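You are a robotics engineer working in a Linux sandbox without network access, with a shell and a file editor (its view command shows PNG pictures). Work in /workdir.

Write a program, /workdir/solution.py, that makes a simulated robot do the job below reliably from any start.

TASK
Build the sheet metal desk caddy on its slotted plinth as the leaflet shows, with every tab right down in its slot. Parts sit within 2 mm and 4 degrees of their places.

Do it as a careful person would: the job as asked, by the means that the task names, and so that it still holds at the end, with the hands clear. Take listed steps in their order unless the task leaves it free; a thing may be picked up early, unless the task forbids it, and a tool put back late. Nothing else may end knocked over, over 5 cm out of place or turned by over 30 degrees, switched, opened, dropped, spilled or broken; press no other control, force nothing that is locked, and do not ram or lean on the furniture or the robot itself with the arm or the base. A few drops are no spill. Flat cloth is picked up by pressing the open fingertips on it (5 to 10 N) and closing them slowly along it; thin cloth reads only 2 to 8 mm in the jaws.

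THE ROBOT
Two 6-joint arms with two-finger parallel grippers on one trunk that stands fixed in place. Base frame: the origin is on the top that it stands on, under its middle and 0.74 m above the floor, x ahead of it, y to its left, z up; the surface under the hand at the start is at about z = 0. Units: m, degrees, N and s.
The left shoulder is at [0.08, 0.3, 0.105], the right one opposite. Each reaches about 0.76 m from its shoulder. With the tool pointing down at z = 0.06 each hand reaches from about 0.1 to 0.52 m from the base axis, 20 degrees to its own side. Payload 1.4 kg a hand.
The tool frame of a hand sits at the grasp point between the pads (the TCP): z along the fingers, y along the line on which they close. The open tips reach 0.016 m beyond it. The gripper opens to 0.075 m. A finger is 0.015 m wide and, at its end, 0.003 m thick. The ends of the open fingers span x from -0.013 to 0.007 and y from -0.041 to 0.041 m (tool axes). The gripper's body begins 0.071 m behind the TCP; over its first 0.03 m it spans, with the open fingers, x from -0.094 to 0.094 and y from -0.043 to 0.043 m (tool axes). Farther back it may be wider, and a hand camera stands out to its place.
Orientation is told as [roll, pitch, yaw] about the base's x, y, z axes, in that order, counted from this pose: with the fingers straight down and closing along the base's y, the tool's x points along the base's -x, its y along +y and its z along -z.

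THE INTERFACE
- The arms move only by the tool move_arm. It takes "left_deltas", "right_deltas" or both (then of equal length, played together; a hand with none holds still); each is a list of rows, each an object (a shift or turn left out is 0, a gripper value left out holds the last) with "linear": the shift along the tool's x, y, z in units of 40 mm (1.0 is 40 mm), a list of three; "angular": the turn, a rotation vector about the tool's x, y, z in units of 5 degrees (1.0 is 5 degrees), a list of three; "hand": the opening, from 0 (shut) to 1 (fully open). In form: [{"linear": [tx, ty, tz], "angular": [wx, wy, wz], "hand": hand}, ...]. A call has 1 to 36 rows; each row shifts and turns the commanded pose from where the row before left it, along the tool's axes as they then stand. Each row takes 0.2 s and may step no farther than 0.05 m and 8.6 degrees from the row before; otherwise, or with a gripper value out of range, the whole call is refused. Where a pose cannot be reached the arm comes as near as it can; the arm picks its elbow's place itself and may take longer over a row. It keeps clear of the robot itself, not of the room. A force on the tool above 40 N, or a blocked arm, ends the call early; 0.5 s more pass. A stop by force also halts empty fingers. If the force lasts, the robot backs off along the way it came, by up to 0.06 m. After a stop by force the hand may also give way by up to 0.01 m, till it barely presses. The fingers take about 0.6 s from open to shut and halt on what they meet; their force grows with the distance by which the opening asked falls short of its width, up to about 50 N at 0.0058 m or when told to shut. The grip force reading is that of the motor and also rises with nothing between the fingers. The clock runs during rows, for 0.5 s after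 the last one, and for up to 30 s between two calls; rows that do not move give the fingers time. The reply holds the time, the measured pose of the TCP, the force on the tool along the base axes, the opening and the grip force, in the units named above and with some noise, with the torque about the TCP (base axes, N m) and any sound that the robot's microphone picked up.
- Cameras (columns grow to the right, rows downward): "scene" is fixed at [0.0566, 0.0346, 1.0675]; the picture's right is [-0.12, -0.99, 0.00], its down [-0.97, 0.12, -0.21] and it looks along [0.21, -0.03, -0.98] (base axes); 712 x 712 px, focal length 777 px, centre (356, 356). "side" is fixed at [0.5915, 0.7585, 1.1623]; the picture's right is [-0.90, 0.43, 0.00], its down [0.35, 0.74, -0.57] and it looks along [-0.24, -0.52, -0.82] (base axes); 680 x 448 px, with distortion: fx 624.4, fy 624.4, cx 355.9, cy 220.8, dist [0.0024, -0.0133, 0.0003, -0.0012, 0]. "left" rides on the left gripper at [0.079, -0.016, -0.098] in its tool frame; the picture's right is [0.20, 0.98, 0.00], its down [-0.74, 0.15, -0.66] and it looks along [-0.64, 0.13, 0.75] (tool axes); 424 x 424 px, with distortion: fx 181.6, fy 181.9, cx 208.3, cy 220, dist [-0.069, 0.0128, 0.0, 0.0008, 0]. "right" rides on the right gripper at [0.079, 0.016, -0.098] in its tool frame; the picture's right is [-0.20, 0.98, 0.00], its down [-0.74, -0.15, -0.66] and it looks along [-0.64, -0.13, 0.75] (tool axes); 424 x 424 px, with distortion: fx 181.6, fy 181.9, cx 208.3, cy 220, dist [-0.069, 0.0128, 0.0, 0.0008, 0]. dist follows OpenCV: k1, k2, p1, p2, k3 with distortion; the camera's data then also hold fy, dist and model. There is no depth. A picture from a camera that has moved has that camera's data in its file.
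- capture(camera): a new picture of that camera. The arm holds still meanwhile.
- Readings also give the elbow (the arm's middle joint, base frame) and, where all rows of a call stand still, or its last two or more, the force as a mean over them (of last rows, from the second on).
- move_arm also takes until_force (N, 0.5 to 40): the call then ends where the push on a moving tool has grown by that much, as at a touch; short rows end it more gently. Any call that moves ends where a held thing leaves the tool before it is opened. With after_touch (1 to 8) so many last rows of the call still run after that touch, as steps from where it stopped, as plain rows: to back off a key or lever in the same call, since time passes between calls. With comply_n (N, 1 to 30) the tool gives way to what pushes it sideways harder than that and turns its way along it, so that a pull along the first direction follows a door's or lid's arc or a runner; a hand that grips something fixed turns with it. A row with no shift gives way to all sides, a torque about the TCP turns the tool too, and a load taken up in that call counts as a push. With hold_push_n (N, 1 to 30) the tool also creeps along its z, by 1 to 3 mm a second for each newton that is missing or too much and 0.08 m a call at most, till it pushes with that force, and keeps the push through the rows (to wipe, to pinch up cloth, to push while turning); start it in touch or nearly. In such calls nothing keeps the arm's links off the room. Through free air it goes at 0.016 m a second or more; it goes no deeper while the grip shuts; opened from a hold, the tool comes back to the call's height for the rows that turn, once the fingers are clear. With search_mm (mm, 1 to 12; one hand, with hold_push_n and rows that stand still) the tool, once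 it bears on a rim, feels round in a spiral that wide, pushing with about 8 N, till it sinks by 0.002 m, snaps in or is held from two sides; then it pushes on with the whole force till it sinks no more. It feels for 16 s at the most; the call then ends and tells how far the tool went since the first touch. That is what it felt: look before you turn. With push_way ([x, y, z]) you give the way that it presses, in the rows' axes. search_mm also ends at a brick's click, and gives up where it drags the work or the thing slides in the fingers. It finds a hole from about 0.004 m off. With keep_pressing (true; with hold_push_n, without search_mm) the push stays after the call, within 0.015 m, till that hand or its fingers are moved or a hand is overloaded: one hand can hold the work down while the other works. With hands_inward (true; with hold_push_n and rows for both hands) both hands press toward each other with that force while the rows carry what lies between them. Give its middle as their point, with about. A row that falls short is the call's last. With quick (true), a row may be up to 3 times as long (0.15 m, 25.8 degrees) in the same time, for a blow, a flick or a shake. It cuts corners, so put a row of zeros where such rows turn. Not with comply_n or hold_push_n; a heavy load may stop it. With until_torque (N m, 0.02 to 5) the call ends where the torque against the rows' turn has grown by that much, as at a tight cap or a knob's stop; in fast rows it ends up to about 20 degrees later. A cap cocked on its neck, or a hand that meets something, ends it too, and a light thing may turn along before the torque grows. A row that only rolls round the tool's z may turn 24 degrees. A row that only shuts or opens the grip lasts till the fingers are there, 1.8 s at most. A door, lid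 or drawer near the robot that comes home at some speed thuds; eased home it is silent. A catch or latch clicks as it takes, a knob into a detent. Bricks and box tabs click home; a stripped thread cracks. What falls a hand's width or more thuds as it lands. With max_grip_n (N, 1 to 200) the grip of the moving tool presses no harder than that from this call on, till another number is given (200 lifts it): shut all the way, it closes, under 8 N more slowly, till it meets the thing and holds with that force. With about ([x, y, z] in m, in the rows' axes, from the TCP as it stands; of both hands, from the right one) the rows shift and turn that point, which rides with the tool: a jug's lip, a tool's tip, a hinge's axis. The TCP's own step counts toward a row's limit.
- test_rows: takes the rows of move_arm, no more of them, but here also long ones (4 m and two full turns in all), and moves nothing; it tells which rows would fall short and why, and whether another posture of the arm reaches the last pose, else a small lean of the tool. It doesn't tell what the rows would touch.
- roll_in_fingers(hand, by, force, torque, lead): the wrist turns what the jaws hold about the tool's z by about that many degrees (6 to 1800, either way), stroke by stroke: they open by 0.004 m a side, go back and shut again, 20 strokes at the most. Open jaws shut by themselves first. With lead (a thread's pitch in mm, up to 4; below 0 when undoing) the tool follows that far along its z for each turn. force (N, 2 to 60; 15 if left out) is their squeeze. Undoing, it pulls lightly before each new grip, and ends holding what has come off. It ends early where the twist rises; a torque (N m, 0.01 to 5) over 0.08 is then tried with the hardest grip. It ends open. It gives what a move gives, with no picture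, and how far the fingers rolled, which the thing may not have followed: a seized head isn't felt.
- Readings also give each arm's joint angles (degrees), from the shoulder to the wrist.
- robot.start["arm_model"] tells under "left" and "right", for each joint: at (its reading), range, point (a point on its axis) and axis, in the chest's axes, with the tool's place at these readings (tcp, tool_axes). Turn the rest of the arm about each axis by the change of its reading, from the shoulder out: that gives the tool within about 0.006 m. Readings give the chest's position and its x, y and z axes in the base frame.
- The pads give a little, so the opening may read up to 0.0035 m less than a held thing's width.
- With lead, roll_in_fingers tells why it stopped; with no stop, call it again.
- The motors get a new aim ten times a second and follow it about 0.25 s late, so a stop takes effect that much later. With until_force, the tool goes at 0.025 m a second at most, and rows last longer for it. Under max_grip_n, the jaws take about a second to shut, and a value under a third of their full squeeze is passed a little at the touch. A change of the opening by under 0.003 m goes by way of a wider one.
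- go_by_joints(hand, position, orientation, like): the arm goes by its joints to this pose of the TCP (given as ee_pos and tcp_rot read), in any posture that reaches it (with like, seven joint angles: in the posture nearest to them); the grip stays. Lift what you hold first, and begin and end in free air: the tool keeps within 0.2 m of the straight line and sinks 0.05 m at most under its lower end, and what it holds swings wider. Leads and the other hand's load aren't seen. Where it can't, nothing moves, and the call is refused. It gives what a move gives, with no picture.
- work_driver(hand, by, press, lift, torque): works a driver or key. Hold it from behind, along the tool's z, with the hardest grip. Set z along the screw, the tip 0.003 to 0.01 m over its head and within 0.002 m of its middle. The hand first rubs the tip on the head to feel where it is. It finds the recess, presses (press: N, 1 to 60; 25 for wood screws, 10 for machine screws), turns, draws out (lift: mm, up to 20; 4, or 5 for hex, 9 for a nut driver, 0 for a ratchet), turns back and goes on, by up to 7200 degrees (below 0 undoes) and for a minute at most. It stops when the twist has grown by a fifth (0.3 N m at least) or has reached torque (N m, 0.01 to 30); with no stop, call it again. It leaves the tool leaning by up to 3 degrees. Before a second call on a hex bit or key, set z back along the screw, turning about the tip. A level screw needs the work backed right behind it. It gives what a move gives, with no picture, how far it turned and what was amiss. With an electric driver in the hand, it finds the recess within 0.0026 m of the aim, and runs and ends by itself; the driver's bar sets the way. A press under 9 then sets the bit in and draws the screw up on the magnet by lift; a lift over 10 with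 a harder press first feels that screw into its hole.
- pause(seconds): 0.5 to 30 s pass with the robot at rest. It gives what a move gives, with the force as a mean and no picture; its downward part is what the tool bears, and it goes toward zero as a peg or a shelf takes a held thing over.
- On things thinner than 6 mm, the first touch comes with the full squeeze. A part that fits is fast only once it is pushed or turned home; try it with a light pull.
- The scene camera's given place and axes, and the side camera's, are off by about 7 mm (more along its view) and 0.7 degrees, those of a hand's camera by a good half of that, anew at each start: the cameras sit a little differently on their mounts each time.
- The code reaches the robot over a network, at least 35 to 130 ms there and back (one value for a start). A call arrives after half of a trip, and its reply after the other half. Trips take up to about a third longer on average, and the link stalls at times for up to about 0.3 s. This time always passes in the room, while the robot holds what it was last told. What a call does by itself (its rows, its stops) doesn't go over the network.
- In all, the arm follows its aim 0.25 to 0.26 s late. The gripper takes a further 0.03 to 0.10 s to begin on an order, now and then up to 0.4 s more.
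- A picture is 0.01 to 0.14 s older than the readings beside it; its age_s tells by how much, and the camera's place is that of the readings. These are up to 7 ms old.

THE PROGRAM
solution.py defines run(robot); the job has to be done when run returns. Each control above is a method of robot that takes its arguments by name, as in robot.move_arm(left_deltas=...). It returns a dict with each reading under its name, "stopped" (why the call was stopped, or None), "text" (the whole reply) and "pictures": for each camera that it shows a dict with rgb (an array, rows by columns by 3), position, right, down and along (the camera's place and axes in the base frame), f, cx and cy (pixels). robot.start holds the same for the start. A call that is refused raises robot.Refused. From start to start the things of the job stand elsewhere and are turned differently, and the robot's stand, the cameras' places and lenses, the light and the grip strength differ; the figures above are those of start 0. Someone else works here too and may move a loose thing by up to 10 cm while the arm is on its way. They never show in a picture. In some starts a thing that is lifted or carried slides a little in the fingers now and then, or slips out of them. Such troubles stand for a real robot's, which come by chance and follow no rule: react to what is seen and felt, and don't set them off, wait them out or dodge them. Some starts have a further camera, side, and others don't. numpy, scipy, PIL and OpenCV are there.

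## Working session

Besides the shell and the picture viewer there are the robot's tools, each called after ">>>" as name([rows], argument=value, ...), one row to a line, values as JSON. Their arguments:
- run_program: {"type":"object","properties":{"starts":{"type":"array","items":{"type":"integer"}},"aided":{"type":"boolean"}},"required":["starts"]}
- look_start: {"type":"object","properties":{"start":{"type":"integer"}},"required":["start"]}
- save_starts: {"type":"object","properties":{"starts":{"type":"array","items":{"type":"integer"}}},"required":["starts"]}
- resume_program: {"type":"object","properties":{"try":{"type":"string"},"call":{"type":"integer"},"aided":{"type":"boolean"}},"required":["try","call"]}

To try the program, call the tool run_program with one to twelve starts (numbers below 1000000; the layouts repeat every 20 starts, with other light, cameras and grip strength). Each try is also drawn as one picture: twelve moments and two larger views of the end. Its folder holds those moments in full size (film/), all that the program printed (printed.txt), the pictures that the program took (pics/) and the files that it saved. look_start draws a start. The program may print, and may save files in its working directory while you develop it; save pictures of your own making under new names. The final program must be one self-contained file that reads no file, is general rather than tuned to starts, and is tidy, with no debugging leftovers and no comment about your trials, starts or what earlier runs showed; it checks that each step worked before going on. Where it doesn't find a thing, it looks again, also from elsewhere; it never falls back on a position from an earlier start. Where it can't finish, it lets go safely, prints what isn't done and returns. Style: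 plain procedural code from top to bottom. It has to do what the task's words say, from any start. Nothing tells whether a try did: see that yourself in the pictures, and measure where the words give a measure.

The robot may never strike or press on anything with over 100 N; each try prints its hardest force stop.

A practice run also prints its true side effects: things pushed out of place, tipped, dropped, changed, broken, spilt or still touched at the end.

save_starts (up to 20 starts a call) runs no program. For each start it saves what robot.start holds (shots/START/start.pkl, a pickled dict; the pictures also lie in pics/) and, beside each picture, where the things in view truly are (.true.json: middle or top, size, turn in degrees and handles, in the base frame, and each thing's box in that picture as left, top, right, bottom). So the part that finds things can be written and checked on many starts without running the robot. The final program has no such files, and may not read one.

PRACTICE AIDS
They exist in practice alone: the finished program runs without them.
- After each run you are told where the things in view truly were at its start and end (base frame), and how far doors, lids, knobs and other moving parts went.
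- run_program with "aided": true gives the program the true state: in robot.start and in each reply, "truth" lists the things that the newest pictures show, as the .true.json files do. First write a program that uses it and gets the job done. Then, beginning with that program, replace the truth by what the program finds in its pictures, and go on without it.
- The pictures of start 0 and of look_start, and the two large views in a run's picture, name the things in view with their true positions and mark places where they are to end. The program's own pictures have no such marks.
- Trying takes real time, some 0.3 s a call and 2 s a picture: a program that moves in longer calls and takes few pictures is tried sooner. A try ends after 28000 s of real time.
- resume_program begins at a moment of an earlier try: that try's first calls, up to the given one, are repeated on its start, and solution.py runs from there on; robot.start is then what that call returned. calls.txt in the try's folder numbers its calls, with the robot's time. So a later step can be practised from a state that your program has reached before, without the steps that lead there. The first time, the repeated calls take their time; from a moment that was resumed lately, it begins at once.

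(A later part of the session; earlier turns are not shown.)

```bash
cd /workdir && cat src/a_geo.py src/b_arm.py
```

```text
"""Builds the sheet metal desk caddy: seven parts, in the leaflet's order, tabs into slots.

The scene camera finds the things roughly. The hand cameras fit the parts' and the plinth's
edges exactly, so each part is steered onto its slots by sight and then felt home.
"""
import contextlib
import functools
import itertools

import cv2
import numpy as np
from scipy.optimize import least_squares
from scipy.sparse.csgraph import dijkstra
from scipy.spatial import ConvexHull
from scipy.spatial.distance import cdist
from scipy.spatial.transform import Rotation

MM = 0.001
DEG = np.pi / 180
HANDS = ("left", "right")


# ---------------------------------------------------------------- poses

def shift(x=0.0, y=0.0, z=0.0):
    T = np.eye(4)
    T[:3, 3] = x, y, z
    return T


def turn(axis, angle):
    """Turn about axis 0, 1 or 2; an array of angles gives a stack of poses."""
    angle = np.asarray(angle, float)
    T = np.zeros(angle.shape + (4, 4))
    i, j = (axis + 1) % 3, (axis + 2) % 3
    T[..., 3, 3] = T[..., axis, axis] = 1
    T[..., i, i] = T[..., j, j] = np.cos(angle)
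    T[..., j, i] = np.sin(angle)
    T[..., i, j] = -np.sin(angle)
    return T


def frame(R, p):
    T = np.eye(4)
    T[:3, :3], T[:3, 3] = R, p
    return T


def inv(T):
    return np.linalg.inv(T)


def twist(v):
    """The pose of a six-vector: shift, then rotation vector."""
    return frame(cv2.Rodrigues(np.array(v[3:], float))[0], v[:3])


def untwist(T):
    return np.r_[T[:3, 3], Rotation.from_matrix(T[:3, :3]).as_rotvec()]


def apply(T, points):
    return points @ np.swapaxes(T[..., :3, :3], -1, -2) + T[..., None, :3, 3]


def yaw_of(T):
    return np.arctan2(T[1, 0] - T[0, 1], T[0, 0] + T[1, 1])


def tilt_of(T):
    return np.arccos(np.clip(T[2, 2], -1, 1))


def wrap(angle, period=2 * np.pi):
    return (angle + period / 2) % period - period / 2


def norm(v):
    return np.linalg.norm(v, axis=-1)


def unit(v):
    return v / (norm(v)[..., None] + 1e-12)


# ---------------------------------------------------------------- solids

def block(x0, x1, y0, y1, z0, z1):
    """Corners of a box given in millimetres."""
    return np.array(list(itertools.product((x0, x1), (y0, y1), (z0, z1))), float) * MM


def planes_of(blocks):
    """Outward face planes (n, 6, 4) of six-faced convex solids given by their corners (n, 8, 3)."""
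    faces = blocks[:, [[0, 1, 2, 3], [4, 5, 6, 7], [0, 1, 4, 5], [2, 3, 6, 7], [0, 2, 4, 6], [1, 3, 5, 7]]]
    n = unit(np.cross(faces[:, :, 3] - faces[:, :, 0], faces[:, :, 2] - faces[:, :, 1]))
    n *= np.sign((n * (faces.mean(2) - blocks.mean(1)[:, None])).sum(-1))[..., None]
    return np.concatenate([n, -(faces * n[:, :, None]).sum(-1).max(-1)[..., None]], -1)


def ray_hits(eye, points, planes, start=0.0, end=1.0, grow=0.0):
    """Whether the ray from eye through each point meets a solid between these shares of its length."""
    if not len(planes):
        return np.zeros(len(points), bool)
    outside = planes[..., :3] @ eye + planes[..., 3] - grow
    slope = np.tensordot(points - eye, planes[..., :3], (1, 2))
    t = -outside / np.where(np.abs(slope) < 1e-12, 1e-12, slope)
    enter = np.where(slope <= -1e-12, t, -np.inf).max(-1)
    leave = np.where(slope > -1e-12, t, np.inf).min(-1)
    return (np.maximum(enter, start) < np.minimum(leave, end)).any(-1)


# ---------------------------------------------------------------- the caddy

TAB = 8 * MM
PLINTH_TOP = 18 * MM
BEND = 3.0
PLINTH = "plinth"

# In the leaflet's order: width, depth and height, the place on the plinth (all in mm),
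# the walls that bear a tab, whether the front is open, and the paint's hue (degrees in Cb, Cr).
DESIGN = {
    "tall letter pocket": dict(size=(86, 41, 85), place=(-58, 26.5), aside=(0, 0), tabs="lrb", open=True, hue=-63),
    "note pocket": dict(size=(86, 41, 50), place=(-58, -21.5), aside=(0, -10), tabs="lrb", open=True, hue=None),
    "tall pen tube": dict(size=(32, 32, 90), place=(12, 31), aside=(8, 0), tabs="lrbf", open=False, hue=122),
    "middle pen tube": dict(size=(32, 32, 70), place=(48, 31), aside=(12, 0), tabs="lrbf", open=False, hue=149),
    "short pen tube": dict(size=(32, 32, 50), place=(84, 31), aside=(12, 0), tabs="lrbf", open=False, hue=110),
    "clip well": dict(size=(44, 36, 24), place=(18, -25), aside=(6, -4), tabs="lr", open=False, hue=-23),
    "ticket pocket": dict(size=(50, 31, 38), place=(75, -26.5), aside=(6, -4), tabs="lrb", open=True, hue=-117),
}


def tabs_of(design):
    """Each tab's middle, the direction along its wall and the wall's outward normal."""
    w, d, _ = design["size"]
    side_y = 8 - d / 2 if design["open"] else 0
    spots = {"l": ((1 - w / 2, side_y), (-1, 0)), "r": ((w / 2 - 1, side_y), (1, 0)),
             "b": ((0, d / 2 - 1), (0, 1)), "f": ((0, 1 - d / 2), (0, -1))}
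    return [(np.array([*p, 0.0]), np.array([-n[1], n[0], 0.0]), np.array([*n, 0.0]))
            for p, n in (spots[k] for k in design["tabs"])]


def edge(a, b, face1, face2, kind=0, pitch=2.0):
    """Rows of (point, tangent, the two faces' normals, kind) along an edge given in millimetres."""
    a, b = np.array(a, float), np.array(b, float)
    n = max(1, round(norm(b - a) / pitch))
    return [np.r_[(a + (b - a) * (i + 0.5) / n) * MM, unit(b - a), face1, face2, kind] for i in range(n)]


def resting_poses(blocks, alike):
    """The ways in which a part can lie on a level top at z = 0, the upright one first."""
    volumes = np.ptp(blocks, axis=1).prod(1)
    middle = volumes @ blocks.mean(1) / volumes.sum()
    faces = ConvexHull(blocks.reshape(-1, 3)).equations
    poses = []
    for *normal, offset in faces[np.argsort(faces[:, 2])]:
        normal = np.array(normal)
        foot = middle - normal * (normal @ middle + offset)
        inside = faces[faces[:, :3] @ normal < 0.9999] @ np.r_[foot, 1]
        if inside.max() < -0.02 * MM and all((alike[:, :3, :3] @ normal @ -T[2, :3]).max() < 0.98 for T in poses):
            R = Rotation.align_vectors([[0, 0, -1]], [normal])[0].as_matrix()
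            poses.append(frame(R, np.r_[-(R @ middle)[:2] * (len(poses) > 0), -offset]))
    return poses


def part_model(design):
    """A part's solids, edges, bends and the turns that leave it alike; its origin lies in the middle of its lower rim."""
    w, d, h = design["size"]
    x, y = w / 2, d / 2
    up, ex, ey = np.eye(3)[2], np.eye(3)[0], np.eye(3)[1]
    front = -y if design["open"] else BEND - y
    walls = [(np.array([s * x, front, 0]), np.array([s * x, y - BEND, 0]), s * ex) for s in (-1, 1)]
    walls += [(np.array([BEND - x, s * y, 0]), np.array([x - BEND, s * y, 0]), s * ey)
              for s in ((1,) if design["open"] else (1, -1))]
    corners = [(sx, sy) for sx in (-1, 1) for sy in ((1,) if design["open"] else (1, -1))]
    tabs = tabs_of(design)
    blocks, edges = [], []
    for a, b, n in walls:
        ends = np.array([a, b, a - 2 * n, b - 2 * n])
        low, high = ends.min(0), ends.max(0)
        blocks.append(block(low[0], high[0], low[1], high[1], 0, h))
        for inset, face in ((0, n), (2, -n)):
            edges += edge(a - inset * n + h * up, b - inset * n + h * up, face, up)
            edges += [e for e in edge(a - inset * n, b - inset * n, face, -up)
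                      if all(norm(e[:3] / MM - p) > 7.5 for p, _, _ in tabs)]
            if design["open"] and n[0]:
                edges += edge(a - inset * n + up, a - inset * n + (h - 1) * up, face, -ey)
    for sx, sy in corners:
        blocks.append(block(*sorted((sx * (x - BEND), sx * (x - 0.8))), *sorted((sy * (y - BEND), sy * (y - 0.8))), 0, h))
    for p, t, n in tabs:
        ends = np.array([p - 5.5 * t - n, p + 5.5 * t + n])
        low, high = ends.min(0), ends.max(0)
        blocks.append(block(low[0], high[0], low[1], high[1], -8, 0))
        for s in (-1, 1):
            edges += edge(p + s * n - 4 * t - 8 * up, p + s * n + 4 * t - 8 * up, s * n, -up, pitch=1.4)
            for k in (-1, 1):
                edges += edge(p + s * n + 6 * k * t - 1.5 * up, p + s * n + 6 * k * t - 5 * up, s * n, k * t)
    blocks = np.array(blocks)
    rim = [a - n + (b - a) * s for a, b, n in walls for s in np.linspace(-0.03, 1.03, 2 + int(norm(b - a) / 5))]
    cloud = np.array([p + z * up for p in rim for z in np.linspace(0, h, 2 + h // 15)]) * MM
    turns = 1 if design["open"] else 4 if w == d else 2
    alike = turn(2, np.arange(turns) * 2 * np.pi / turns)
    return dict(design, blocks=blocks, planes=planes_of(blocks), edges=np.array(edges), cloud=cloud,
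                bends=[(np.array([sx * (x - BEND), sy * (y - BEND), 0]) * MM, sx, sy) for sx, sy in corners],
                height=h * MM, hull=block(-x, x, -y, y, -8, h), middle=(h * MM - TAB) / 2 * up,
                tips=np.array([p + k * 4.5 * t - 8 * up for p, t, _ in tabs for k in (-1, 1)]) * MM,
                seat=shift(*np.array(design["place"]) * MM),
                turns=turns, alike=alike, walls=walls, rests=resting_poses(blocks, alike))


def plinth_model():
    """The plinth's slots and outline; its origin lies in the middle of its top."""
    up, ex = np.eye(3)[2], np.eye(3)[0]
    slots, edges = [], []
    for design in DESIGN.values():
        for p, t, n in tabs_of(design):
            p = p + [*design["place"], 0]
            slots.append(np.array([p + 6.5 * a * t + 1.5 * b * n for a, b in ((-1, -1), (-1, 1), (1, 1), (1, -1))]) * MM)
            for s in (-1, 1):
                edges += edge(p + s * 1.5 * n - 5 * t, p + s * 1.5 * n + 5 * t, up, -s * n, kind=1, pitch=3.3)
                edges += edge(p + s * 6.5 * t - 0.5 * n, p + s * 6.5 * t + 0.5 * n, up, -s * t, kind=1)
    for s in (-1, 1):
        edges += edge((110 * s, -54, 0), (110 * s, 54, 0), up, s * ex, kind=2, pitch=5)
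    blocks = block(-110, 110, -58, 58, -18, -0.2)[None]
    cloud = np.array(list(itertools.product(np.linspace(-110, 110, 12), np.linspace(-60, 60, 7), [0.0]))) * MM
    return dict(blocks=blocks, planes=planes_of(blocks), edges=np.array(edges), bends=[], hue=None,
                slots=np.array(slots), cloud=cloud, hull=block(-110, 110, -61, 61, -18, 0))


MODEL = {name: part_model(design) for name, design in DESIGN.items()}
MODEL[PLINTH] = plinth_model()

# The leaflet leans back from its lower edge, whose middle is its origin; its stand lies behind it.
LEAFLET_FACE = turn(1, 28 * DEG)
LEAFLET = np.array([apply(LEAFLET_FACE, block(-10, 10, -220, 220, 0, 308)), block(-20, 195, -220, 220, 0, 14),
                    block(100, 195, -175, 175, 0, 185)])


# ---------------------------------------------------------------- the arms

# Joints here: base yaw, shoulder, elbow, wrist pitch, wrist yaw, roll; all zero with the
# upper arm upright and the forearm and the tool pointing ahead.
# The ranges leave out the weak postures, with the arm stretched or the wrist bent far sideways.
LOW = np.array([-138, -88, -62, -88, -68, -118]) * DEG
HIGH = np.array([138, 118, 85, 86, 68, 118]) * DEG
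LINKS = [(2, shift()), (1, shift(0.02)), (1, shift(z=0.264)), (1, shift(0.245, 0, 0.06)), (2, shift(0.074)), (0, shift())]
TOOL = shift(0.1663, 0, -0.044) @ turn(1, 90 * DEG)
FINGERS_DOWN = turn(1, np.pi)
FULL_OPENING = 75 * MM
PARK = np.array([0, -28, 5, 72, 0, 0]) * DEG
SHOULDER = {"left": np.array([0.06, 0.3, 0.105]), "right": np.array([0.06, -0.3, 0.105])}
# The arms' foot plates, and the scene camera's pole with its flange.
FITTINGS = np.array([block(15, 105, 190, 410, 0, 25), block(15, 105, -410, -190, 0, 25),
                     block(-60, 60, -60, 60, 0, 30), block(-45, 45, -45, 45, 0, 120), block(-28, 28, -28, 28, 0, 700)])


def link_frames(base, q):
    """The frame after each joint, and the tool's, for joint angles (..., 6)."""
    T, frames = shift(*base), []
    for i, (axis, offset) in enumerate(LINKS):
        T = T @ offset @ turn(axis, q[..., i])
        frames.append(T)
    return frames + [T @ TOOL]


def tool_at(base, q):
    return link_frames(base, q)[-1]


def joints_for(base, T):
    """Joint angles (..., 6) for tool poses (..., 4, 4), NaN where they are out of reach."""
    wrist = T @ inv(TOOL)
    x, y, z = np.moveaxis(wrist[..., :3, 3] - base, -1, 0)
    yaw = np.arctan2(y, x)
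    wrist = turn(2, -yaw) @ wrist
    swing = np.arcsin(np.clip(wrist[..., 1, 0], -1, 1))
    pitch = np.arctan2(-wrist[..., 2, 0], wrist[..., 0, 0])
    out, up = np.hypot(x, y) - 0.02 - 0.074 * np.cos(pitch), z + 0.074 * np.sin(pitch)
    upper, fore = 0.264, np.hypot(0.245, 0.06)
    cosine = (out ** 2 + up ** 2 - upper ** 2 - fore ** 2) / (2 * upper * fore)
    bend = np.arccos(np.where(np.abs(cosine) <= 1, cosine, np.nan))
    shoulder = np.arctan2(out, up) - np.arctan2(fore * np.sin(bend), upper + fore * np.cos(bend))
    elbow = bend - np.arctan2(0.245, 0.06)
    rest = turn(2, -swing) @ turn(1, -pitch) @ wrist
    return np.stack([yaw, shoulder, elbow, pitch - shoulder - elbow, swing,
                     np.arctan2(rest[..., 2, 1], rest[..., 1, 1])], -1)


def arm_balls(base, q):
    """Centres (..., n, 3) and radii of balls that cover an arm from its shoulder to its wrist."""
    frames = link_frames(base, q)
    spots = [(0, (0, 0, -0.04), 0.06), (1, (0, 0, 0), 0.055), (1, (0, 0, 0.066), 0.045), (1, (0, 0, 0.132), 0.045),
             (1, (0, 0, 0.198), 0.045), (2, (0, 0, 0), 0.06), (2, (0.04, 0, 0.055), 0.055), (2, (0.11, 0, 0.06), 0.045),
             (2, (0.18, 0, 0.06), 0.045), (3, (0, 0, 0), 0.055), (3, (0.074, 0, 0), 0.05), (3, (0.074, 0, 0.06), 0.048)]
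    return (np.stack([frames[i][..., :3, :] @ [*p, 1] for i, p, _ in spots], -2), np.array([r for _, _, r in spots]))


def read_tool(reply, hand):
    R = Rotation.from_euler("xyz", reply[hand + "_tcp_rot"], degrees=True).as_matrix()
    return frame(R @ FINGERS_DOWN[:3, :3], reply[hand + "_ee_pos"])


def wedge(z0, x0, y0, z1, x1, y1):
    """Corners of a solid between two level rectangles given in millimetres."""
    return np.array([(x[i], y[j], z) for i in (0, 1) for j in (0, 1) for z, x, y in ((z0, x0, y0), (z1, x1, y1))], float) * MM


FINGER = np.array([wedge(16, (-6, 6), (0, 2.5), -9, (-27, 6), (0, 8)),
                   wedge(-9, (-27, 6), (0, 8), -45, (-62, 6), (2, 24)),
                   wedge(-45, (-62, 6), (2, 24), -72, (-92, 6), (3, 30))])
HAND_BODY = np.array([block(-96, 6, -48, 48, -90, -59), block(-90, -12, -33, 33, -200, -88),
                      block(62, 102, -37, 37, -127, -82), block(-15, 80, -24, 24, -142, -103)])


def fingers(opening):
    one = FINGER + [0, opening / 2, 0]
    return np.concatenate([one, one * [1, -1, 1]])


def finger_model(opening):
    """The fingers' outline as their own camera sees it."""
    outer = [(6.5, 2.2, 15), (6.5, 7.4, -10), (6.5, 23.6, -52), (6.5, 23.6, -58.5)]
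    inner = [(-8.5, 0, 11.5), (-26.5, 0.3, -9.5), (-44.5, 1, -34.5)]
    edges = []
    for side in (-1, 1):
        for line, inward in ((outer, -side), (inner, side)):
            points = (np.array(line) + [0, opening / MM / 2, 0]) * [1, side, 1]
                edges += edge(a, b, [1, 0, 0], [0, inward, 0], kind=1)
        edges += edge((6.5, side * (opening / MM / 2 + 0.6), 15), (6.5, side * (opening / MM / 2 + 1.6), 15),
                      [1, 0, 0], [0, 0, -1], kind=1, pitch=0.25)
    return dict(edges=np.array(edges), planes=NO_SOLIDS, bends=[], hue=None)


NO_SOLIDS = np.zeros((0, 6, 4))
SAME = np.eye(4)
```

```bash
cd /workdir && cat src/c_fit.py src/d_find.py
```

```text
# ---------------------------------------------------------------- fitting edges in a picture

def make_view(picture):
    """A picture as brightness and two colour channels, with its lens and its given pose."""
    rgb = picture["rgb"].astype(np.float32)
    grey = cv2.blur(rgb, (5, 5)).reshape(-1, 3)[::7]
    plain = (np.ptp(grey, axis=1) < 0.3 * grey.max(1)) & (grey.max(1) > 50) & (grey.max(1) < 235)
    cast = np.ones(3)
    if plain.sum() > 100:
        # The table, the coolest grey in sight, counts as neutral.
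        grey = grey[plain]
        warmth = grey[:, 0] / grey[:, 2]
        low, high = np.percentile(warmth, (15, 45))
        cast = grey[(warmth >= low) & (warmth <= high)].mean(0)
        cast /= cast.mean()
    rgb = rgb / cast.astype(np.float32)
    luma = rgb @ np.array([0.299, 0.587, 0.114], np.float32)
    axes = np.stack([picture["right"], picture["down"], picture["along"]], 1)
    return dict(image=np.dstack([luma, 0.564 * (rgb[..., 2] - luma), 0.713 * (rgb[..., 0] - luma)]),
                focus=np.array([picture["f"], picture.get("fy", picture["f"])]),
                centre=np.array([picture["cx"], picture["cy"]]),
                dist=np.array(picture.get("dist", np.zeros(5)), float),
                pose=frame(Rotation.from_matrix(axes).as_matrix(), picture["position"]))


def project(view, points):
    """Pixels of points given in the camera's frame."""
    depth = np.maximum(points[..., 2], 5 * MM)
    x, y = np.clip(points[..., 0] / depth, -4, 4), np.clip(points[..., 1] / depth, -4, 4)
    k1, k2, p1, p2, k3 = view["dist"]
    r2 = x * x + y * y
    capped = np.minimum(r2, 3.5)
    radial = 1 + capped * (k1 + capped * (k2 + capped * k3))
    return view["centre"] + view["focus"] * np.stack([x * radial + 2 * p1 * x * y + p2 * (r2 + 2 * x * x),
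                                                      y * radial + 2 * p2 * x * y + p1 * (r2 + 2 * y * y)], -1)


def rays(view, pixels):
    """Directions, in the camera's frame, of pixels."""
    K = np.array([[view["focus"][0], 0, view["centre"][0]], [0, view["focus"][1], view["centre"][1]], [0, 0, 1]])
    flat = cv2.undistortPoints(np.asarray(pixels, float).reshape(-1, 1, 2), K, view["dist"])[:, 0]
    return np.c_[flat, np.ones(len(flat))]


def in_picture(view, pixels, border=3):
    height, width = view["image"].shape[:2]
    return ((pixels > border) & (pixels < np.array([width, height]) - 1 - border)).all(-1)


def visible_edges(view, model, T, screens):
    """The model's edge points that show at pose T (camera's frame), screens being solids in the way.

    Gives points, tangents and outward directions in the model's frame, how likely the brightness
    falls and rises outward there, and which of them have the background behind them.
    """
    eye = inv(T)[:3, 3]
    edges = [model["edges"]]
    for centre, sx, sy in model["bends"]:
        sight = unit((centre - eye) * [1, 1, 0])
        for n in (np.cross(sight, [0, 0, 1]), -np.cross(sight, [0, 0, 1])):
            if n[0] * sx > 0 and n[1] * sy > 0:
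                foot = centre / MM + BEND * n
                edges.append(np.array(edge(foot + [0, 0, 1], foot + [0, 0, model["height"] / MM - 1],
                                           unit(n - sight), unit(n + sight))))
    edges = np.concatenate(edges)
    sight = unit(eye - edges[:, :3])
    facing1, facing2 = (edges[:, 6:9] * sight).sum(1), (edges[:, 9:12] * sight).sum(1)
    seen = apply(T, edges[:, :3])
    keep = (np.maximum(facing1, facing2) > 0.02) & in_picture(view, project(view, seen)) & (seen[:, 2] > 0.02)
    edges, sight, facing1, facing2 = edges[keep], sight[keep], facing1[keep], facing2[keep]
    outline = np.minimum(facing1, facing2) < 0.02
    points, tangents, out = edges[:, :3], edges[:, 3:6], unit(edges[:, 6:9] + edges[:, 9:12])
    across = unit(np.cross(tangents, sight))
    across *= np.sign((across * np.where(edges[:, 12:] > 0, edges[:, 9:12], out)).sum(1) + 1e-9)[:, None]
    # A face that looks up is brighter than the wall below it, and a pale one than anything behind it.
    odds, sky = np.ones((len(edges), 2)), (view["pose"] @ T)[2, :3]
    for top, side, facing in ((edges[:, 6:9], edges[:, 9:12], facing1), (edges[:, 9:12], edges[:, 6:9], facing2)):
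        lit = (top @ sky > 0.8) & (facing > 0.1) & (~outline | (model["hue"] is None))
        odds[lit, ((across * side).sum(1) > 0)[lit].astype(int)] = 0.2
    odds[edges[:, 12] > 0] = 1, 0
    keep = ~ray_hits(eye, points + 0.3 * MM * out, model["planes"])
    keep &= ~ray_hits(eye, points, screens @ T, end=0.985, grow=1.2 * MM)
    pixel = norm(eye - points)[:, None] / view["focus"][0]
    outline &= ~ray_hits(eye, points + 1.5 * pixel * across, model["planes"], end=3.0)
    return points[keep], tangents[keep], across[keep], odds[keep], outline[keep]


def paint_of(model):
    return np.array([np.cos(model["hue"] * DEG), np.sin(model["hue"] * DEG)])


def strongest(response, offsets, reach):
    """For each profile, the offset and strength of the peak that is strong and near."""
    middle = response[:, 1:-1]
    peaks = (middle >= response[:, :-2]) & (middle > response[:, 2:]) & (np.abs(offsets[1:-1]) <= reach)
    best = np.argmax(np.where(peaks, middle, 0) * np.exp(-(offsets[1:-1] / reach) ** 2), axis=1)
    rows = np.arange(len(best))
    a, b, c = response[rows, best], response[rows, best + 1], response[rows, best + 2]
    fine = 0.25 * (a - c) / np.minimum(a - 2 * b + c, -1e-6)
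    return offsets[best + 1] + np.clip(fine, -0.25, 0.25), np.where(peaks[rows, best], np.maximum(b, 0), 0)


def measure_edges(view, model, T, seen, reach):
    """How far each edge point lies from its edge in the picture.

    Gives rows of (how the pixel moves with the model's six-vector, offset in pixels, weight).
    """
    points, tangents, across, odds, outline = seen
    base = project(view, apply(T, points))
    motion = np.stack([(project(view, apply(T, points + 1e-5 * e)) - base) / 1e-5 for e in np.eye(3)], -1)
    along = unit(np.einsum("nij,nj->ni", motion, tangents))
    normal = along[:, ::-1] * [1, -1]
    normal *= np.sign(np.einsum("ni,nij,nj->n", normal, motion, across))[:, None]
    slope = np.einsum("ni,nij->nj", normal, motion)
    jacobian = np.c_[slope, np.cross(points, slope)]
    steps = np.arange(-np.ceil(reach) - 2, np.ceil(reach) + 2.1, 0.5)
    profile = sum(cv2.remap(view["image"], (base[:, None] + steps[:, None] * normal[:, None] + s * along[:, None])
                            .astype(np.float32), None, cv2.INTER_CUBIC, borderMode=cv2.BORDER_REPLICATE)
                  for s in (-0.7, 0, 0.7)) / 3
    offsets = steps[2:-2]
    luma = (profile[:, 3:-1, 0] - profile[:, 1:-3, 0]) * 0.7 + (profile[:, 4:, 0] - profile[:, :-4, 0]) * 0.15
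    offset, strength = strongest(np.maximum(-luma * odds[:, :1], luma * odds[:, 1:]), offsets, reach)
    weight = np.clip((strength - 2) / 10, 0, 1)
    if model["hue"] is None:
        return np.c_[jacobian, offset, weight]
    paint = profile[..., 1:] @ paint_of(model)
    paint_offset, paint_strength = strongest(paint[:, :-4] - paint[:, 4:], offsets, reach + 0.5)
    paint_weight = np.clip((paint_strength - 2) / 6, 0, 1) * outline
    coarse = reach > 2.5
    return np.r_[np.c_[jacobian, offset, weight * (0.1 if coarse else 1)],
                 np.c_[jacobian, paint_offset, paint_weight * (1 if coarse else 0.3)]]


def carry(rows, T):
    """Edge rows of a member at pose T within a body, as rows of that body."""
    slope = rows[:, :3] @ T[:3, :3].T
    return np.c_[slope, rows[:, 3:6] @ T[:3, :3].T + np.cross(T[:3, 3], slope), rows[:, 6:]]


def spread(mm, degrees):
    """The information matrix of a pose that is known within these bounds."""
    return np.diag(1 / np.r_[np.ones(3) * mm * MM, np.ones(3) * degrees * DEG] ** 2)


def moved_to(info, T):
    """An information matrix for one frame as that of a frame at pose T within it."""
    R, lever = T[:3, :3], np.cross(T[:3, 3], T[:3, :3].T).T
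    change = np.block([[R, lever], [np.zeros((3, 3)), R]])
    return change.T @ info @ change


def fit_body(view, members, guess, known, screens, reaches=(6, 4, 2.5, 1.5, 1.2), start=None):
    """Fits a rigid body of (model, pose in the body) members to a picture.

    guess is its pose in the camera's frame and known the information that this guess holds.
    Gives the pose, the information after the fit, the share and number of edge points matched,
    and how sharply they match.
    """
    T = guess if start is None else start
    solids = [model["planes"] @ inv(place) for model, place in members]
    info, share, count, match = known, 0.0, 0, 0.0
    for step, reach in enumerate(reaches):
        if step == 0 or step == len(reaches) - 2 or reach > 3:
            seen = [visible_edges(view, model, T @ place,
                                  np.concatenate([screens] + [s @ inv(T) for j, s in enumerate(solids) if j != i]))
                    for i, (model, place) in enumerate(members)]
        rows = [carry(measure_edges(view, model, T @ place, s, reach), place)
                for (model, place), s in zip(members, seen) if len(s[0])]
        if not rows:
            return dict(pose=T, info=known, share=0.0, count=0, match=0.0)
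        found = [r.reshape(-1, len(s[0]), 8) for r, s in zip(rows, [s for s in seen if len(s[0])])]
        hits = np.concatenate([((np.abs(r[..., 6]) < 0.9) & (r[..., 7] > 0.05)).any(0) for r in found])
        match = np.concatenate([(np.sqrt(r[..., 7]) * np.exp(-(r[..., 6] / 0.8) ** 2)).max(0) for r in found]).mean()
        share, count = hits.mean(), int(hits.sum())
        rows = np.concatenate(rows)
        jacobian, offset, weight = rows[:, :6], rows[:, 6], rows[:, 7]
        drift, move = untwist(inv(guess) @ T), np.zeros(6)
        for scale in (reach, reach / 2, reach / 3, reach / 3):
            robust = weight / (1 + ((offset - jacobian @ move) / scale) ** 2) ** 2 / (0.4 + 0.15 * reach) ** 2
            info = known + (jacobian * robust[:, None]).T @ jacobian
            move = np.linalg.solve(info, jacobian.T @ (robust * offset) - known @ drift)
        T = T @ twist(move)
    return dict(pose=T, info=info, share=share, count=count, match=match)


# ---------------------------------------------------------------- finding things in a picture

def on_level(view, pixels, height):
    """Where the rays of pixels meet a level plane."""
    eye, directions = view["pose"][:3, 3], rays(view, pixels) @ view["pose"][:3, :3].T
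    return eye + directions * ((height - eye[2]) / np.minimum(directions[:, 2], -0.02))[:, None]


def find_mount(view, nominal, opening):
    """A hand camera's pose in its tool's frame, from where its fingers show."""
    model, guess = [(finger_model(opening), SAME)], inv(nominal)
    fits = [fit_body(view, model, guess, spread(5, 0.3), NO_SOLIDS, (6, 3, 1.5, 1.2), shift(x, y, z) @ guess)
            for x, y, z in itertools.product((-6 * MM, 0, 6 * MM), (-6 * MM, 0, 6 * MM), (-4 * MM, 4 * MM))]
    best = max(fits, key=lambda fit: fit["count"])
    return inv(best["pose"]), best["share"]


def slot_marks(view):
    """Pixels, and places at the plinth's height, of dark marks that have a slot's size."""
    luma = cv2.GaussianBlur(view["image"][..., 0], (0, 0), 0.6)
    size = 2 * int(2 + 2.5 * MM * view["focus"][0] / max(view["pose"][2, 3], 0.08)) + 1
    ground = cv2.morphologyEx(luma, cv2.MORPH_CLOSE, np.ones((size, size), np.uint8))
    dark = (luma < 0.8 * ground) & (ground > 0.75 * np.median(luma))
    count, labels, stats, centres = cv2.connectedComponentsWithStats(dark.astype(np.uint8))
    marks = []
    for i in range(1, count):
        x, y, width, height, area = stats[i]
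        if 3 <= area <= 600:
            rows, columns = np.nonzero(labels[y:y + height, x:x + width] == i)
            points = on_level(view, np.c_[columns + x, rows + y], PLINTH_TOP)[:, :2]
            short, long = np.sqrt(12 * np.maximum(np.linalg.eigvalsh(np.cov(points.T)), 0))
            if 7 * MM < long < 20 * MM and short < 0.65 * long:
                marks.append([*centres[i], *points.mean(0)])
    return np.array(marks).reshape(-1, 4)


def plinth_guesses(view):
    """Poses of the plinth, in the camera's frame, under which many dark marks are its slots."""
    marks = slot_marks(view)
    if len(marks) < 5:
        return []
    centres = MODEL[PLINTH]["slots"].mean(1)
    slots, spots = centres[:, 0] + 1j * centres[:, 1], marks[:, 2] + 1j * marks[:, 3]
    gaps = np.abs(spots[:, None] - spots)
    i, j = np.nonzero(np.triu((gaps > 0.025) & (gaps < 0.08)))
    pick = np.random.default_rng(0).permutation(len(i))[:600]
    i, j = i[pick], j[pick]
    a, b = np.nonzero(~np.eye(len(slots), dtype=bool))
    ratio = (spots[j] - spots[i])[:, None] / (slots[b] - slots[a])
    pair, match = np.nonzero(np.abs(np.abs(ratio) - 1) < 0.08)
    spin = ratio[pair, match]
    origin = spots[i[pair]] - spin * slots[a[match]]
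    grid = np.full((1000, 1000), 255, np.uint8)

    def cells(z):
        return (np.clip(z.real / 0.002 + 400, 0, 999).astype(int), np.clip(z.imag / 0.002 + 500, 0, 999).astype(int))

    grid[cells(spots)] = 0
    nearness = np.exp(-(cv2.distanceTransform(grid, cv2.DIST_L2, 3) / 2.0) ** 2)
    scores = nearness[cells(origin[:, None] + spin[:, None] * slots)].sum(1)
    guesses, taken = [], []
    for k in np.argsort(-scores)[:60]:
        if scores[k] < 3.5 or len(guesses) == 5:
            break
        if any(abs(origin[k] - origin[m]) < 0.008 and abs(spin[k] - spin[m]) < 0.15 for m in taken):
            continue
        taken.append(k)
        rough = inv(view["pose"]) @ shift(origin[k].real, origin[k].imag, PLINTH_TOP) @ turn(2, np.angle(spin[k]))

        def misses(v):
            offsets = project(view, apply(rough @ twist(v), centres))[:, None] - marks[:, :2]
            nearest = offsets[np.arange(len(centres)), norm(offsets).argmin(1)]
            return np.r_[nearest.ravel(), v[:3] / 0.02, v[3:] / 0.06]

        v = np.zeros(6)
        for tolerance in (0.004 * view["focus"][0] / norm(rough[:3, 3]), 1.0):
            v = least_squares(misses, v, loss="cauchy", f_scale=tolerance, x_scale="jac", max_nfev=15).x
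        guesses.append(rough @ twist(v))
    return guesses


def paint_seen(view, hue, hidden):
    """How much each pixel shows of the paint of that hue, and where no other paint or thing is in its way.

    No hue stands for the pale cream paint.
    """
    image = cv2.GaussianBlur(view["image"], (0, 0), 0.7)
    tint = (image[..., 1] + 1j * image[..., 2]) / (image[..., 0] + 15)
    if hue is None:
        lit = np.clip(image[..., 0] / np.median(image[..., 0]) * 3 - 1.3, 0, 1)
        paint = np.clip(((tint * np.exp(-143j * DEG)).real - 0.006) / 0.022, 0, 1) * lit
        foreign = cv2.dilate((np.abs(tint) > 0.11).astype(np.uint8), np.ones((5, 5), np.uint8)) > 0
    else:
        tint = tint * np.exp(-1j * hue * DEG)
        paint = np.clip((tint.real - 2 * np.abs(tint.imag) - 0.04) / 0.14, 0, 1)
        others = [(design["hue"] - hue) % 360 for design in DESIGN.values() if design["hue"] not in (None, hue)]
        angle = np.degrees(np.angle(tint))
        foreign = (np.abs(tint) > 0.07) & ((angle > min(others) / 2) | (angle < max(others) / 2 - 180))
    shown = ~hidden & ~foreign
    return (paint * shown).astype(np.float32), shown.astype(np.float32)


def shade(view, solids, balls=()):
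    """The pixels that these solids (corners) and balls (centre and radius) cover."""
    mask = np.zeros(view["image"].shape[:2], np.uint8)
    to_camera = inv(view["pose"])
    steps = np.linspace(0, 1, 5)[:, None, None, None]
    outlines = [(c[:, None] + steps * (c - c[:, None])).reshape(-1, 3) for c in solids]
    outlines += [ball[:3] + ball[3] * unit(np.array(list(itertools.product((-1, 0, 1), repeat=3)), float))
                 for ball in balls]
    for outline in outlines:
        points = apply(to_camera, outline)
        points = points[points[:, 2] > 0.25 * norm(points)]
        if len(points) > 2:
            cv2.fillConvexPoly(mask, cv2.convexHull(project(view, points).round().astype(np.int32)), 1)
    return cv2.dilate(mask, np.ones((5, 5), np.uint8)) > 0


def find_leaflet(view, hidden):
    """The pose of the large cream sheet, or None."""
    luma = view["image"][..., 0]
    cream = (cv2.blur(paint_seen(view, None, hidden)[0], (5, 5)) > 0.6) & (luma > 0.9 * np.median(luma))
    votes = np.where(hidden, 0, cv2.morphologyEx(cream.astype(np.float32), cv2.MORPH_CLOSE, np.ones((15, 15))) - 0.45)
    votes = cv2.blur(votes, (5, 5))
    across, up = np.meshgrid(np.linspace(-0.205, 0.205, 21), np.linspace(0.005, 0.295, 15))
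    sheet = apply(LEAFLET_FACE, np.c_[0 * up.ravel(), across.ravel(), up.ravel()])
    best = np.array([0.5, 0.0, 0.0])
    for step, counts in (((0.02, 0.03, 10 * DEG), (11, 14, 3)), ((0.004, 0.005, 1.5 * DEG), (5, 6, 5))):
        trials = best + np.array(list(itertools.product(*(range(-n, n + 1) for n in counts)))) * step
        poses = turn(2, trials[:, 2])
        poses[:, :2, 3] = trials[:, :2]
        pixels = project(view, apply(inv(view["pose"]) @ poses, sheet)).astype(np.float32)
        scores = cv2.remap(votes, pixels, None, cv2.INTER_LINEAR).mean(1)
        best = trials[scores.argmax()]
    return poses[scores.argmax()] if scores.max() > 0.05 else None


def paint_spots(view, paint, height):
    """Where the patches of paint that have about a part's size lie, taken to be so high; the likeliest first."""
    eye = view["pose"][:3, 3]
    _, _, stats, centres = cv2.connectedComponentsWithStats(cv2.dilate((paint > 0.45).astype(np.uint8), np.ones((3, 3), np.uint8)))
    spots = on_level(view, centres, height)
    distance = norm(spots - eye)
    areas = stats[:, 4] * (distance / view["focus"][0] / MM) ** 2
    return [spots[i] for i in np.argsort(np.abs(np.log(areas / 2000))) if i and 250 < areas[i] < 25000 and stats[i, 4] > 30
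            and -0.1 < spots[i, 0] < 0.72 and abs(spots[i, 1]) < 0.68 and eye[2] > 0.45 * distance[i]]


def match_outlines(view, model, maps, middle, attitudes):
    """How well a part's outline covers its paint near a place in each attitude, and the rays to its middle."""
    eye = view["pose"][:3, 3]
    ahead = unit(middle - eye)
    right = unit(np.cross(ahead, [0.01, 1, 0]))
    axes, focus, half = np.c_[right, np.cross(ahead, right), ahead], norm(middle - eye) / (1.8 * MM), 56
    grid = np.dstack([*(np.meshgrid(*[np.arange(-half, half + 1) / focus] * 2)), np.ones((2 * half + 1,) * 2)])
    pixels = project(view, grid @ axes.T @ view["pose"][:3, :3]).astype(np.float32)
    paint, shown = (cv2.GaussianBlur(cv2.remap(m, pixels, None, cv2.INTER_LINEAR), (0, 0), 0.7) for m in maps)
    scores, places = np.zeros(len(attitudes)), np.zeros((len(attitudes), 2))
    for i, R in enumerate(attitudes):
        corners = ((model["blocks"] - model["middle"]) @ R.T + middle - eye) @ axes
        corners = corners[..., :2] / np.maximum(corners[..., 2:], 0.02) * focus
        low = np.floor(corners.min((0, 1))) - 5
        size = np.ceil(corners.max((0, 1)) - low).astype(int) + 6
        if size.max() > 2 * half:
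            continue
        outline = np.zeros(2 * size[::-1], np.uint8)
        for corner in ((corners - low) * 32 + 8).astype(np.int32):
            cv2.fillConvexPoly(outline, cv2.convexHull(corner), 1, shift=4)
        outline = cv2.GaussianBlur(cv2.resize(outline.astype(np.float32), size, interpolation=cv2.INTER_AREA), (0, 0), 0.9)
        around = cv2.dilate((outline > 0.2).astype(np.float32), np.ones((7, 7), np.uint8))
        due = 0.8 * cv2.matchTemplate(shown, outline ** 2, cv2.TM_CCORR) + 0.2 * (outline ** 2).sum()
        found = np.maximum(cv2.matchTemplate(paint ** 2, around, cv2.TM_CCORR), 0.1 * due)
        _, scores[i], _, place = cv2.minMaxLoc(cv2.matchTemplate(paint, outline, cv2.TM_CCORR) / np.sqrt(due * found))
        places[i] = np.array(place) - half - low
    return scores, unit(np.c_[places, np.full(len(places), focus)] @ axes.T)


def best_turn(view, model, maps, pose, yaws):
    """The pose, shifted on its level and turned by one of these angles, whose outline matches best; and its score."""
    eye, middle = view["pose"][:3, 3], apply(pose, model["middle"])[0]
    attitudes = turn(2, yaws)[:, :3, :3] @ pose[:3, :3]
    scores, sights = match_outlines(view, model, maps, middle, attitudes)
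    R, sight = attitudes[scores.argmax()], sights[scores.argmax()]
    return frame(R, eye + sight * (middle - eye)[2] / min(sight[2], -0.05) - R @ model["middle"]), scores.max()


def resting(pose, mm, degrees, height_mm, tilt_degrees):
    """The information matrix of a thing at rest whose place, turn, height and tilt are known so well."""
    R = np.kron(np.eye(2), pose[:3, :3])
    return R.T @ spread(np.array([mm, mm, height_mm]), np.array([tilt_degrees, tilt_degrees, degrees])) @ R


def stands(pose):
    """Whether a part at this pose stands on its tabs on the table."""
    return tilt_of(pose) < 6 * DEG and abs(pose[2, 3] - TAB) < 6 * MM


def looks_right(view, model, T, shown):
    """Whether enough of a part at pose T (camera's frame) shows, and a pale one's upper edges are bright."""
    points = apply(T, model["cloud"])
    pixels, heights = project(view, points), apply(view["pose"], points)[:, 2]
    columns, rows = np.clip(pixels.round().astype(int), 0, np.array(shown.shape[::-1]) - 1).T
    clear = in_picture(view, pixels) & (shown[rows, columns] > 0)
    if clear.mean() < 0.45 or model["hue"] is not None:
        return clear.mean() >= 0.45
    top, luma = clear & (heights > heights.max() - 3 * MM), view["image"][..., 0]
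    around = luma[max(rows.min() - 15, 0):rows.max() + 15, max(columns.min() - 15, 0):columns.max() + 15]
    bright = cv2.dilate(luma, np.ones((3, 3), np.uint8))[rows[top], columns[top]]
    return top.sum() > 5 and np.percentile(bright, 30) > 1.25 * np.percentile(around, 40)


def fit_part(view, model, maps, pose):
    """A part's fit from a pose that has its height and about its attitude; None where it doesn't show so."""
    pose, score = best_turn(view, model, maps, pose, np.arange(-9, 10, 3) * DEG)
    known = resting(pose, 6, 6, 3, 1) if stands(pose) else spread(6, 4)
    fit = fit_body(view, [(model, SAME)], inv(view["pose"]) @ pose, known, view["screens"], (3, 2, 1.5, 1.2))
    print("DEV   fit %s %.2f %.2f" % (model["size"], score, fit["share"]))
    return dict(fit, score=score) if score > 0.82 and fit["share"] > 0.6 else None


def find_standing(view, model, maps, height=TAB):
    """Looks all over a picture for a part that stands with its lower rim so high; gives its fit or None."""
    fits = []
    for spot in paint_spots(view, maps[0], height + model["middle"][2])[:5]:
        pose, score = best_turn(view, model, maps, shift(*spot[:2], height), np.arange(0, 360 / model["turns"], 12) * DEG)
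        fit = score > 0.6 and fit_part(view, model, maps, pose)
        if fit and fit["score"] > 0.85 and looks_right(view, model, fit["pose"], maps[1]):
            fits.append(fit)
    return max(fits, key=lambda fit: fit["score"] + fit["share"], default=None)


def find_lying(views, model, maps, middle):
    """The pose of a part that lies near a place in any attitude, from several pictures of it; or None."""
    eyes, chance = np.array([view["pose"][:3, 3] for view in views]), np.random.default_rng(0)

    def match(attitudes):
        scores, sights = zip(*(match_outlines(view, model, m, middle, attitudes) for view, m in zip(views, maps)))
        return np.mean(scores, 0), np.swapaxes(sights, 0, 1)

    def crossing(sights):
        across = np.eye(3) - sights[:, :, None] * sights[:, None]
        return np.linalg.solve(across.sum(0) + 1e-3 * np.eye(3), np.einsum("nij,nj->i", across, eyes) + 1e-3 * middle)

    def improved(R):
        for degrees in (8, 5, 3):
            tries = np.r_[[R], Rotation.from_rotvec(chance.normal(0, degrees * DEG, (14, 3))).as_matrix() @ R]
            scores, sights = match(tries)
            R = tries[scores.argmax()]
        return scores.max(), R, sights[scores.argmax()]

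    attitudes = np.r_[(turn(2, np.arange(0, 360, 15) * DEG)[:, None] @ model["rests"]).reshape(-1, 4, 4)[:, :3, :3],
                      Rotation.random(900, random_state=0).as_matrix()]
    for some in (attitudes[-60:], attitudes[-120:-60], attitudes):
        scores, sights = match(some)
        middle = crossing(sights[scores.argmax()])
    print("DEV lying", middle, "%.2f" % scores.max())
    if scores.max() < 0.6:
        return None
    found = [improved(R) for R in attitudes[np.argsort(-scores)[:8]]]
    # A box looks much the same on any of its sides, so these are all tried.
    _, R, sights = max(found, key=lambda choice: choice[0])
    middle, attitudes = crossing(sights), R @ Rotation.create_group("O").as_matrix()
    found += [improved(R) for R in attitudes[np.argsort(-match(attitudes)[0])[:8]]]
    choices = []
    for score, R, sights in found:
        poses = [frame(R, eye + sight * norm(crossing(sights) - eye) - R @ model["middle"]) for eye, sight in zip(eyes, sights)]
        fits = [fit_body(view, [(model, SAME)], inv(view["pose"]) @ pose, moved_to(spread(5, 4), shift(*-model["middle"])),
                         view["screens"], (4, 3, 2, 1.5, 1.2)) for view, pose in zip(views, poses)]
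        poses = np.array([view["pose"] @ fit["pose"] for view, fit in zip(views, fits)])
        R = Rotation.from_matrix(poses[:, :3, :3]).mean([fit["count"] ** 2 + 1 for fit in fits]).as_matrix()
        place = crossing(unit(apply(poses, model["middle"])[:, 0] - eyes))
        sharpness = np.mean([fit["match"] for fit in fits])
        choices.append((score + 0.4 * sharpness, score, max(fit["share"] for fit in fits), frame(R, place - R @ model["middle"])))
        print("DEV   choice %.3f %.3f %.2f" % (choices[-1][0], score, sharpness), R[2].round(2), (place / MM).round())
    _, score, share, pose = max(choices, key=lambda choice: choice[0])
    return pose if score > 0.75 and share > 0.65 else None
```

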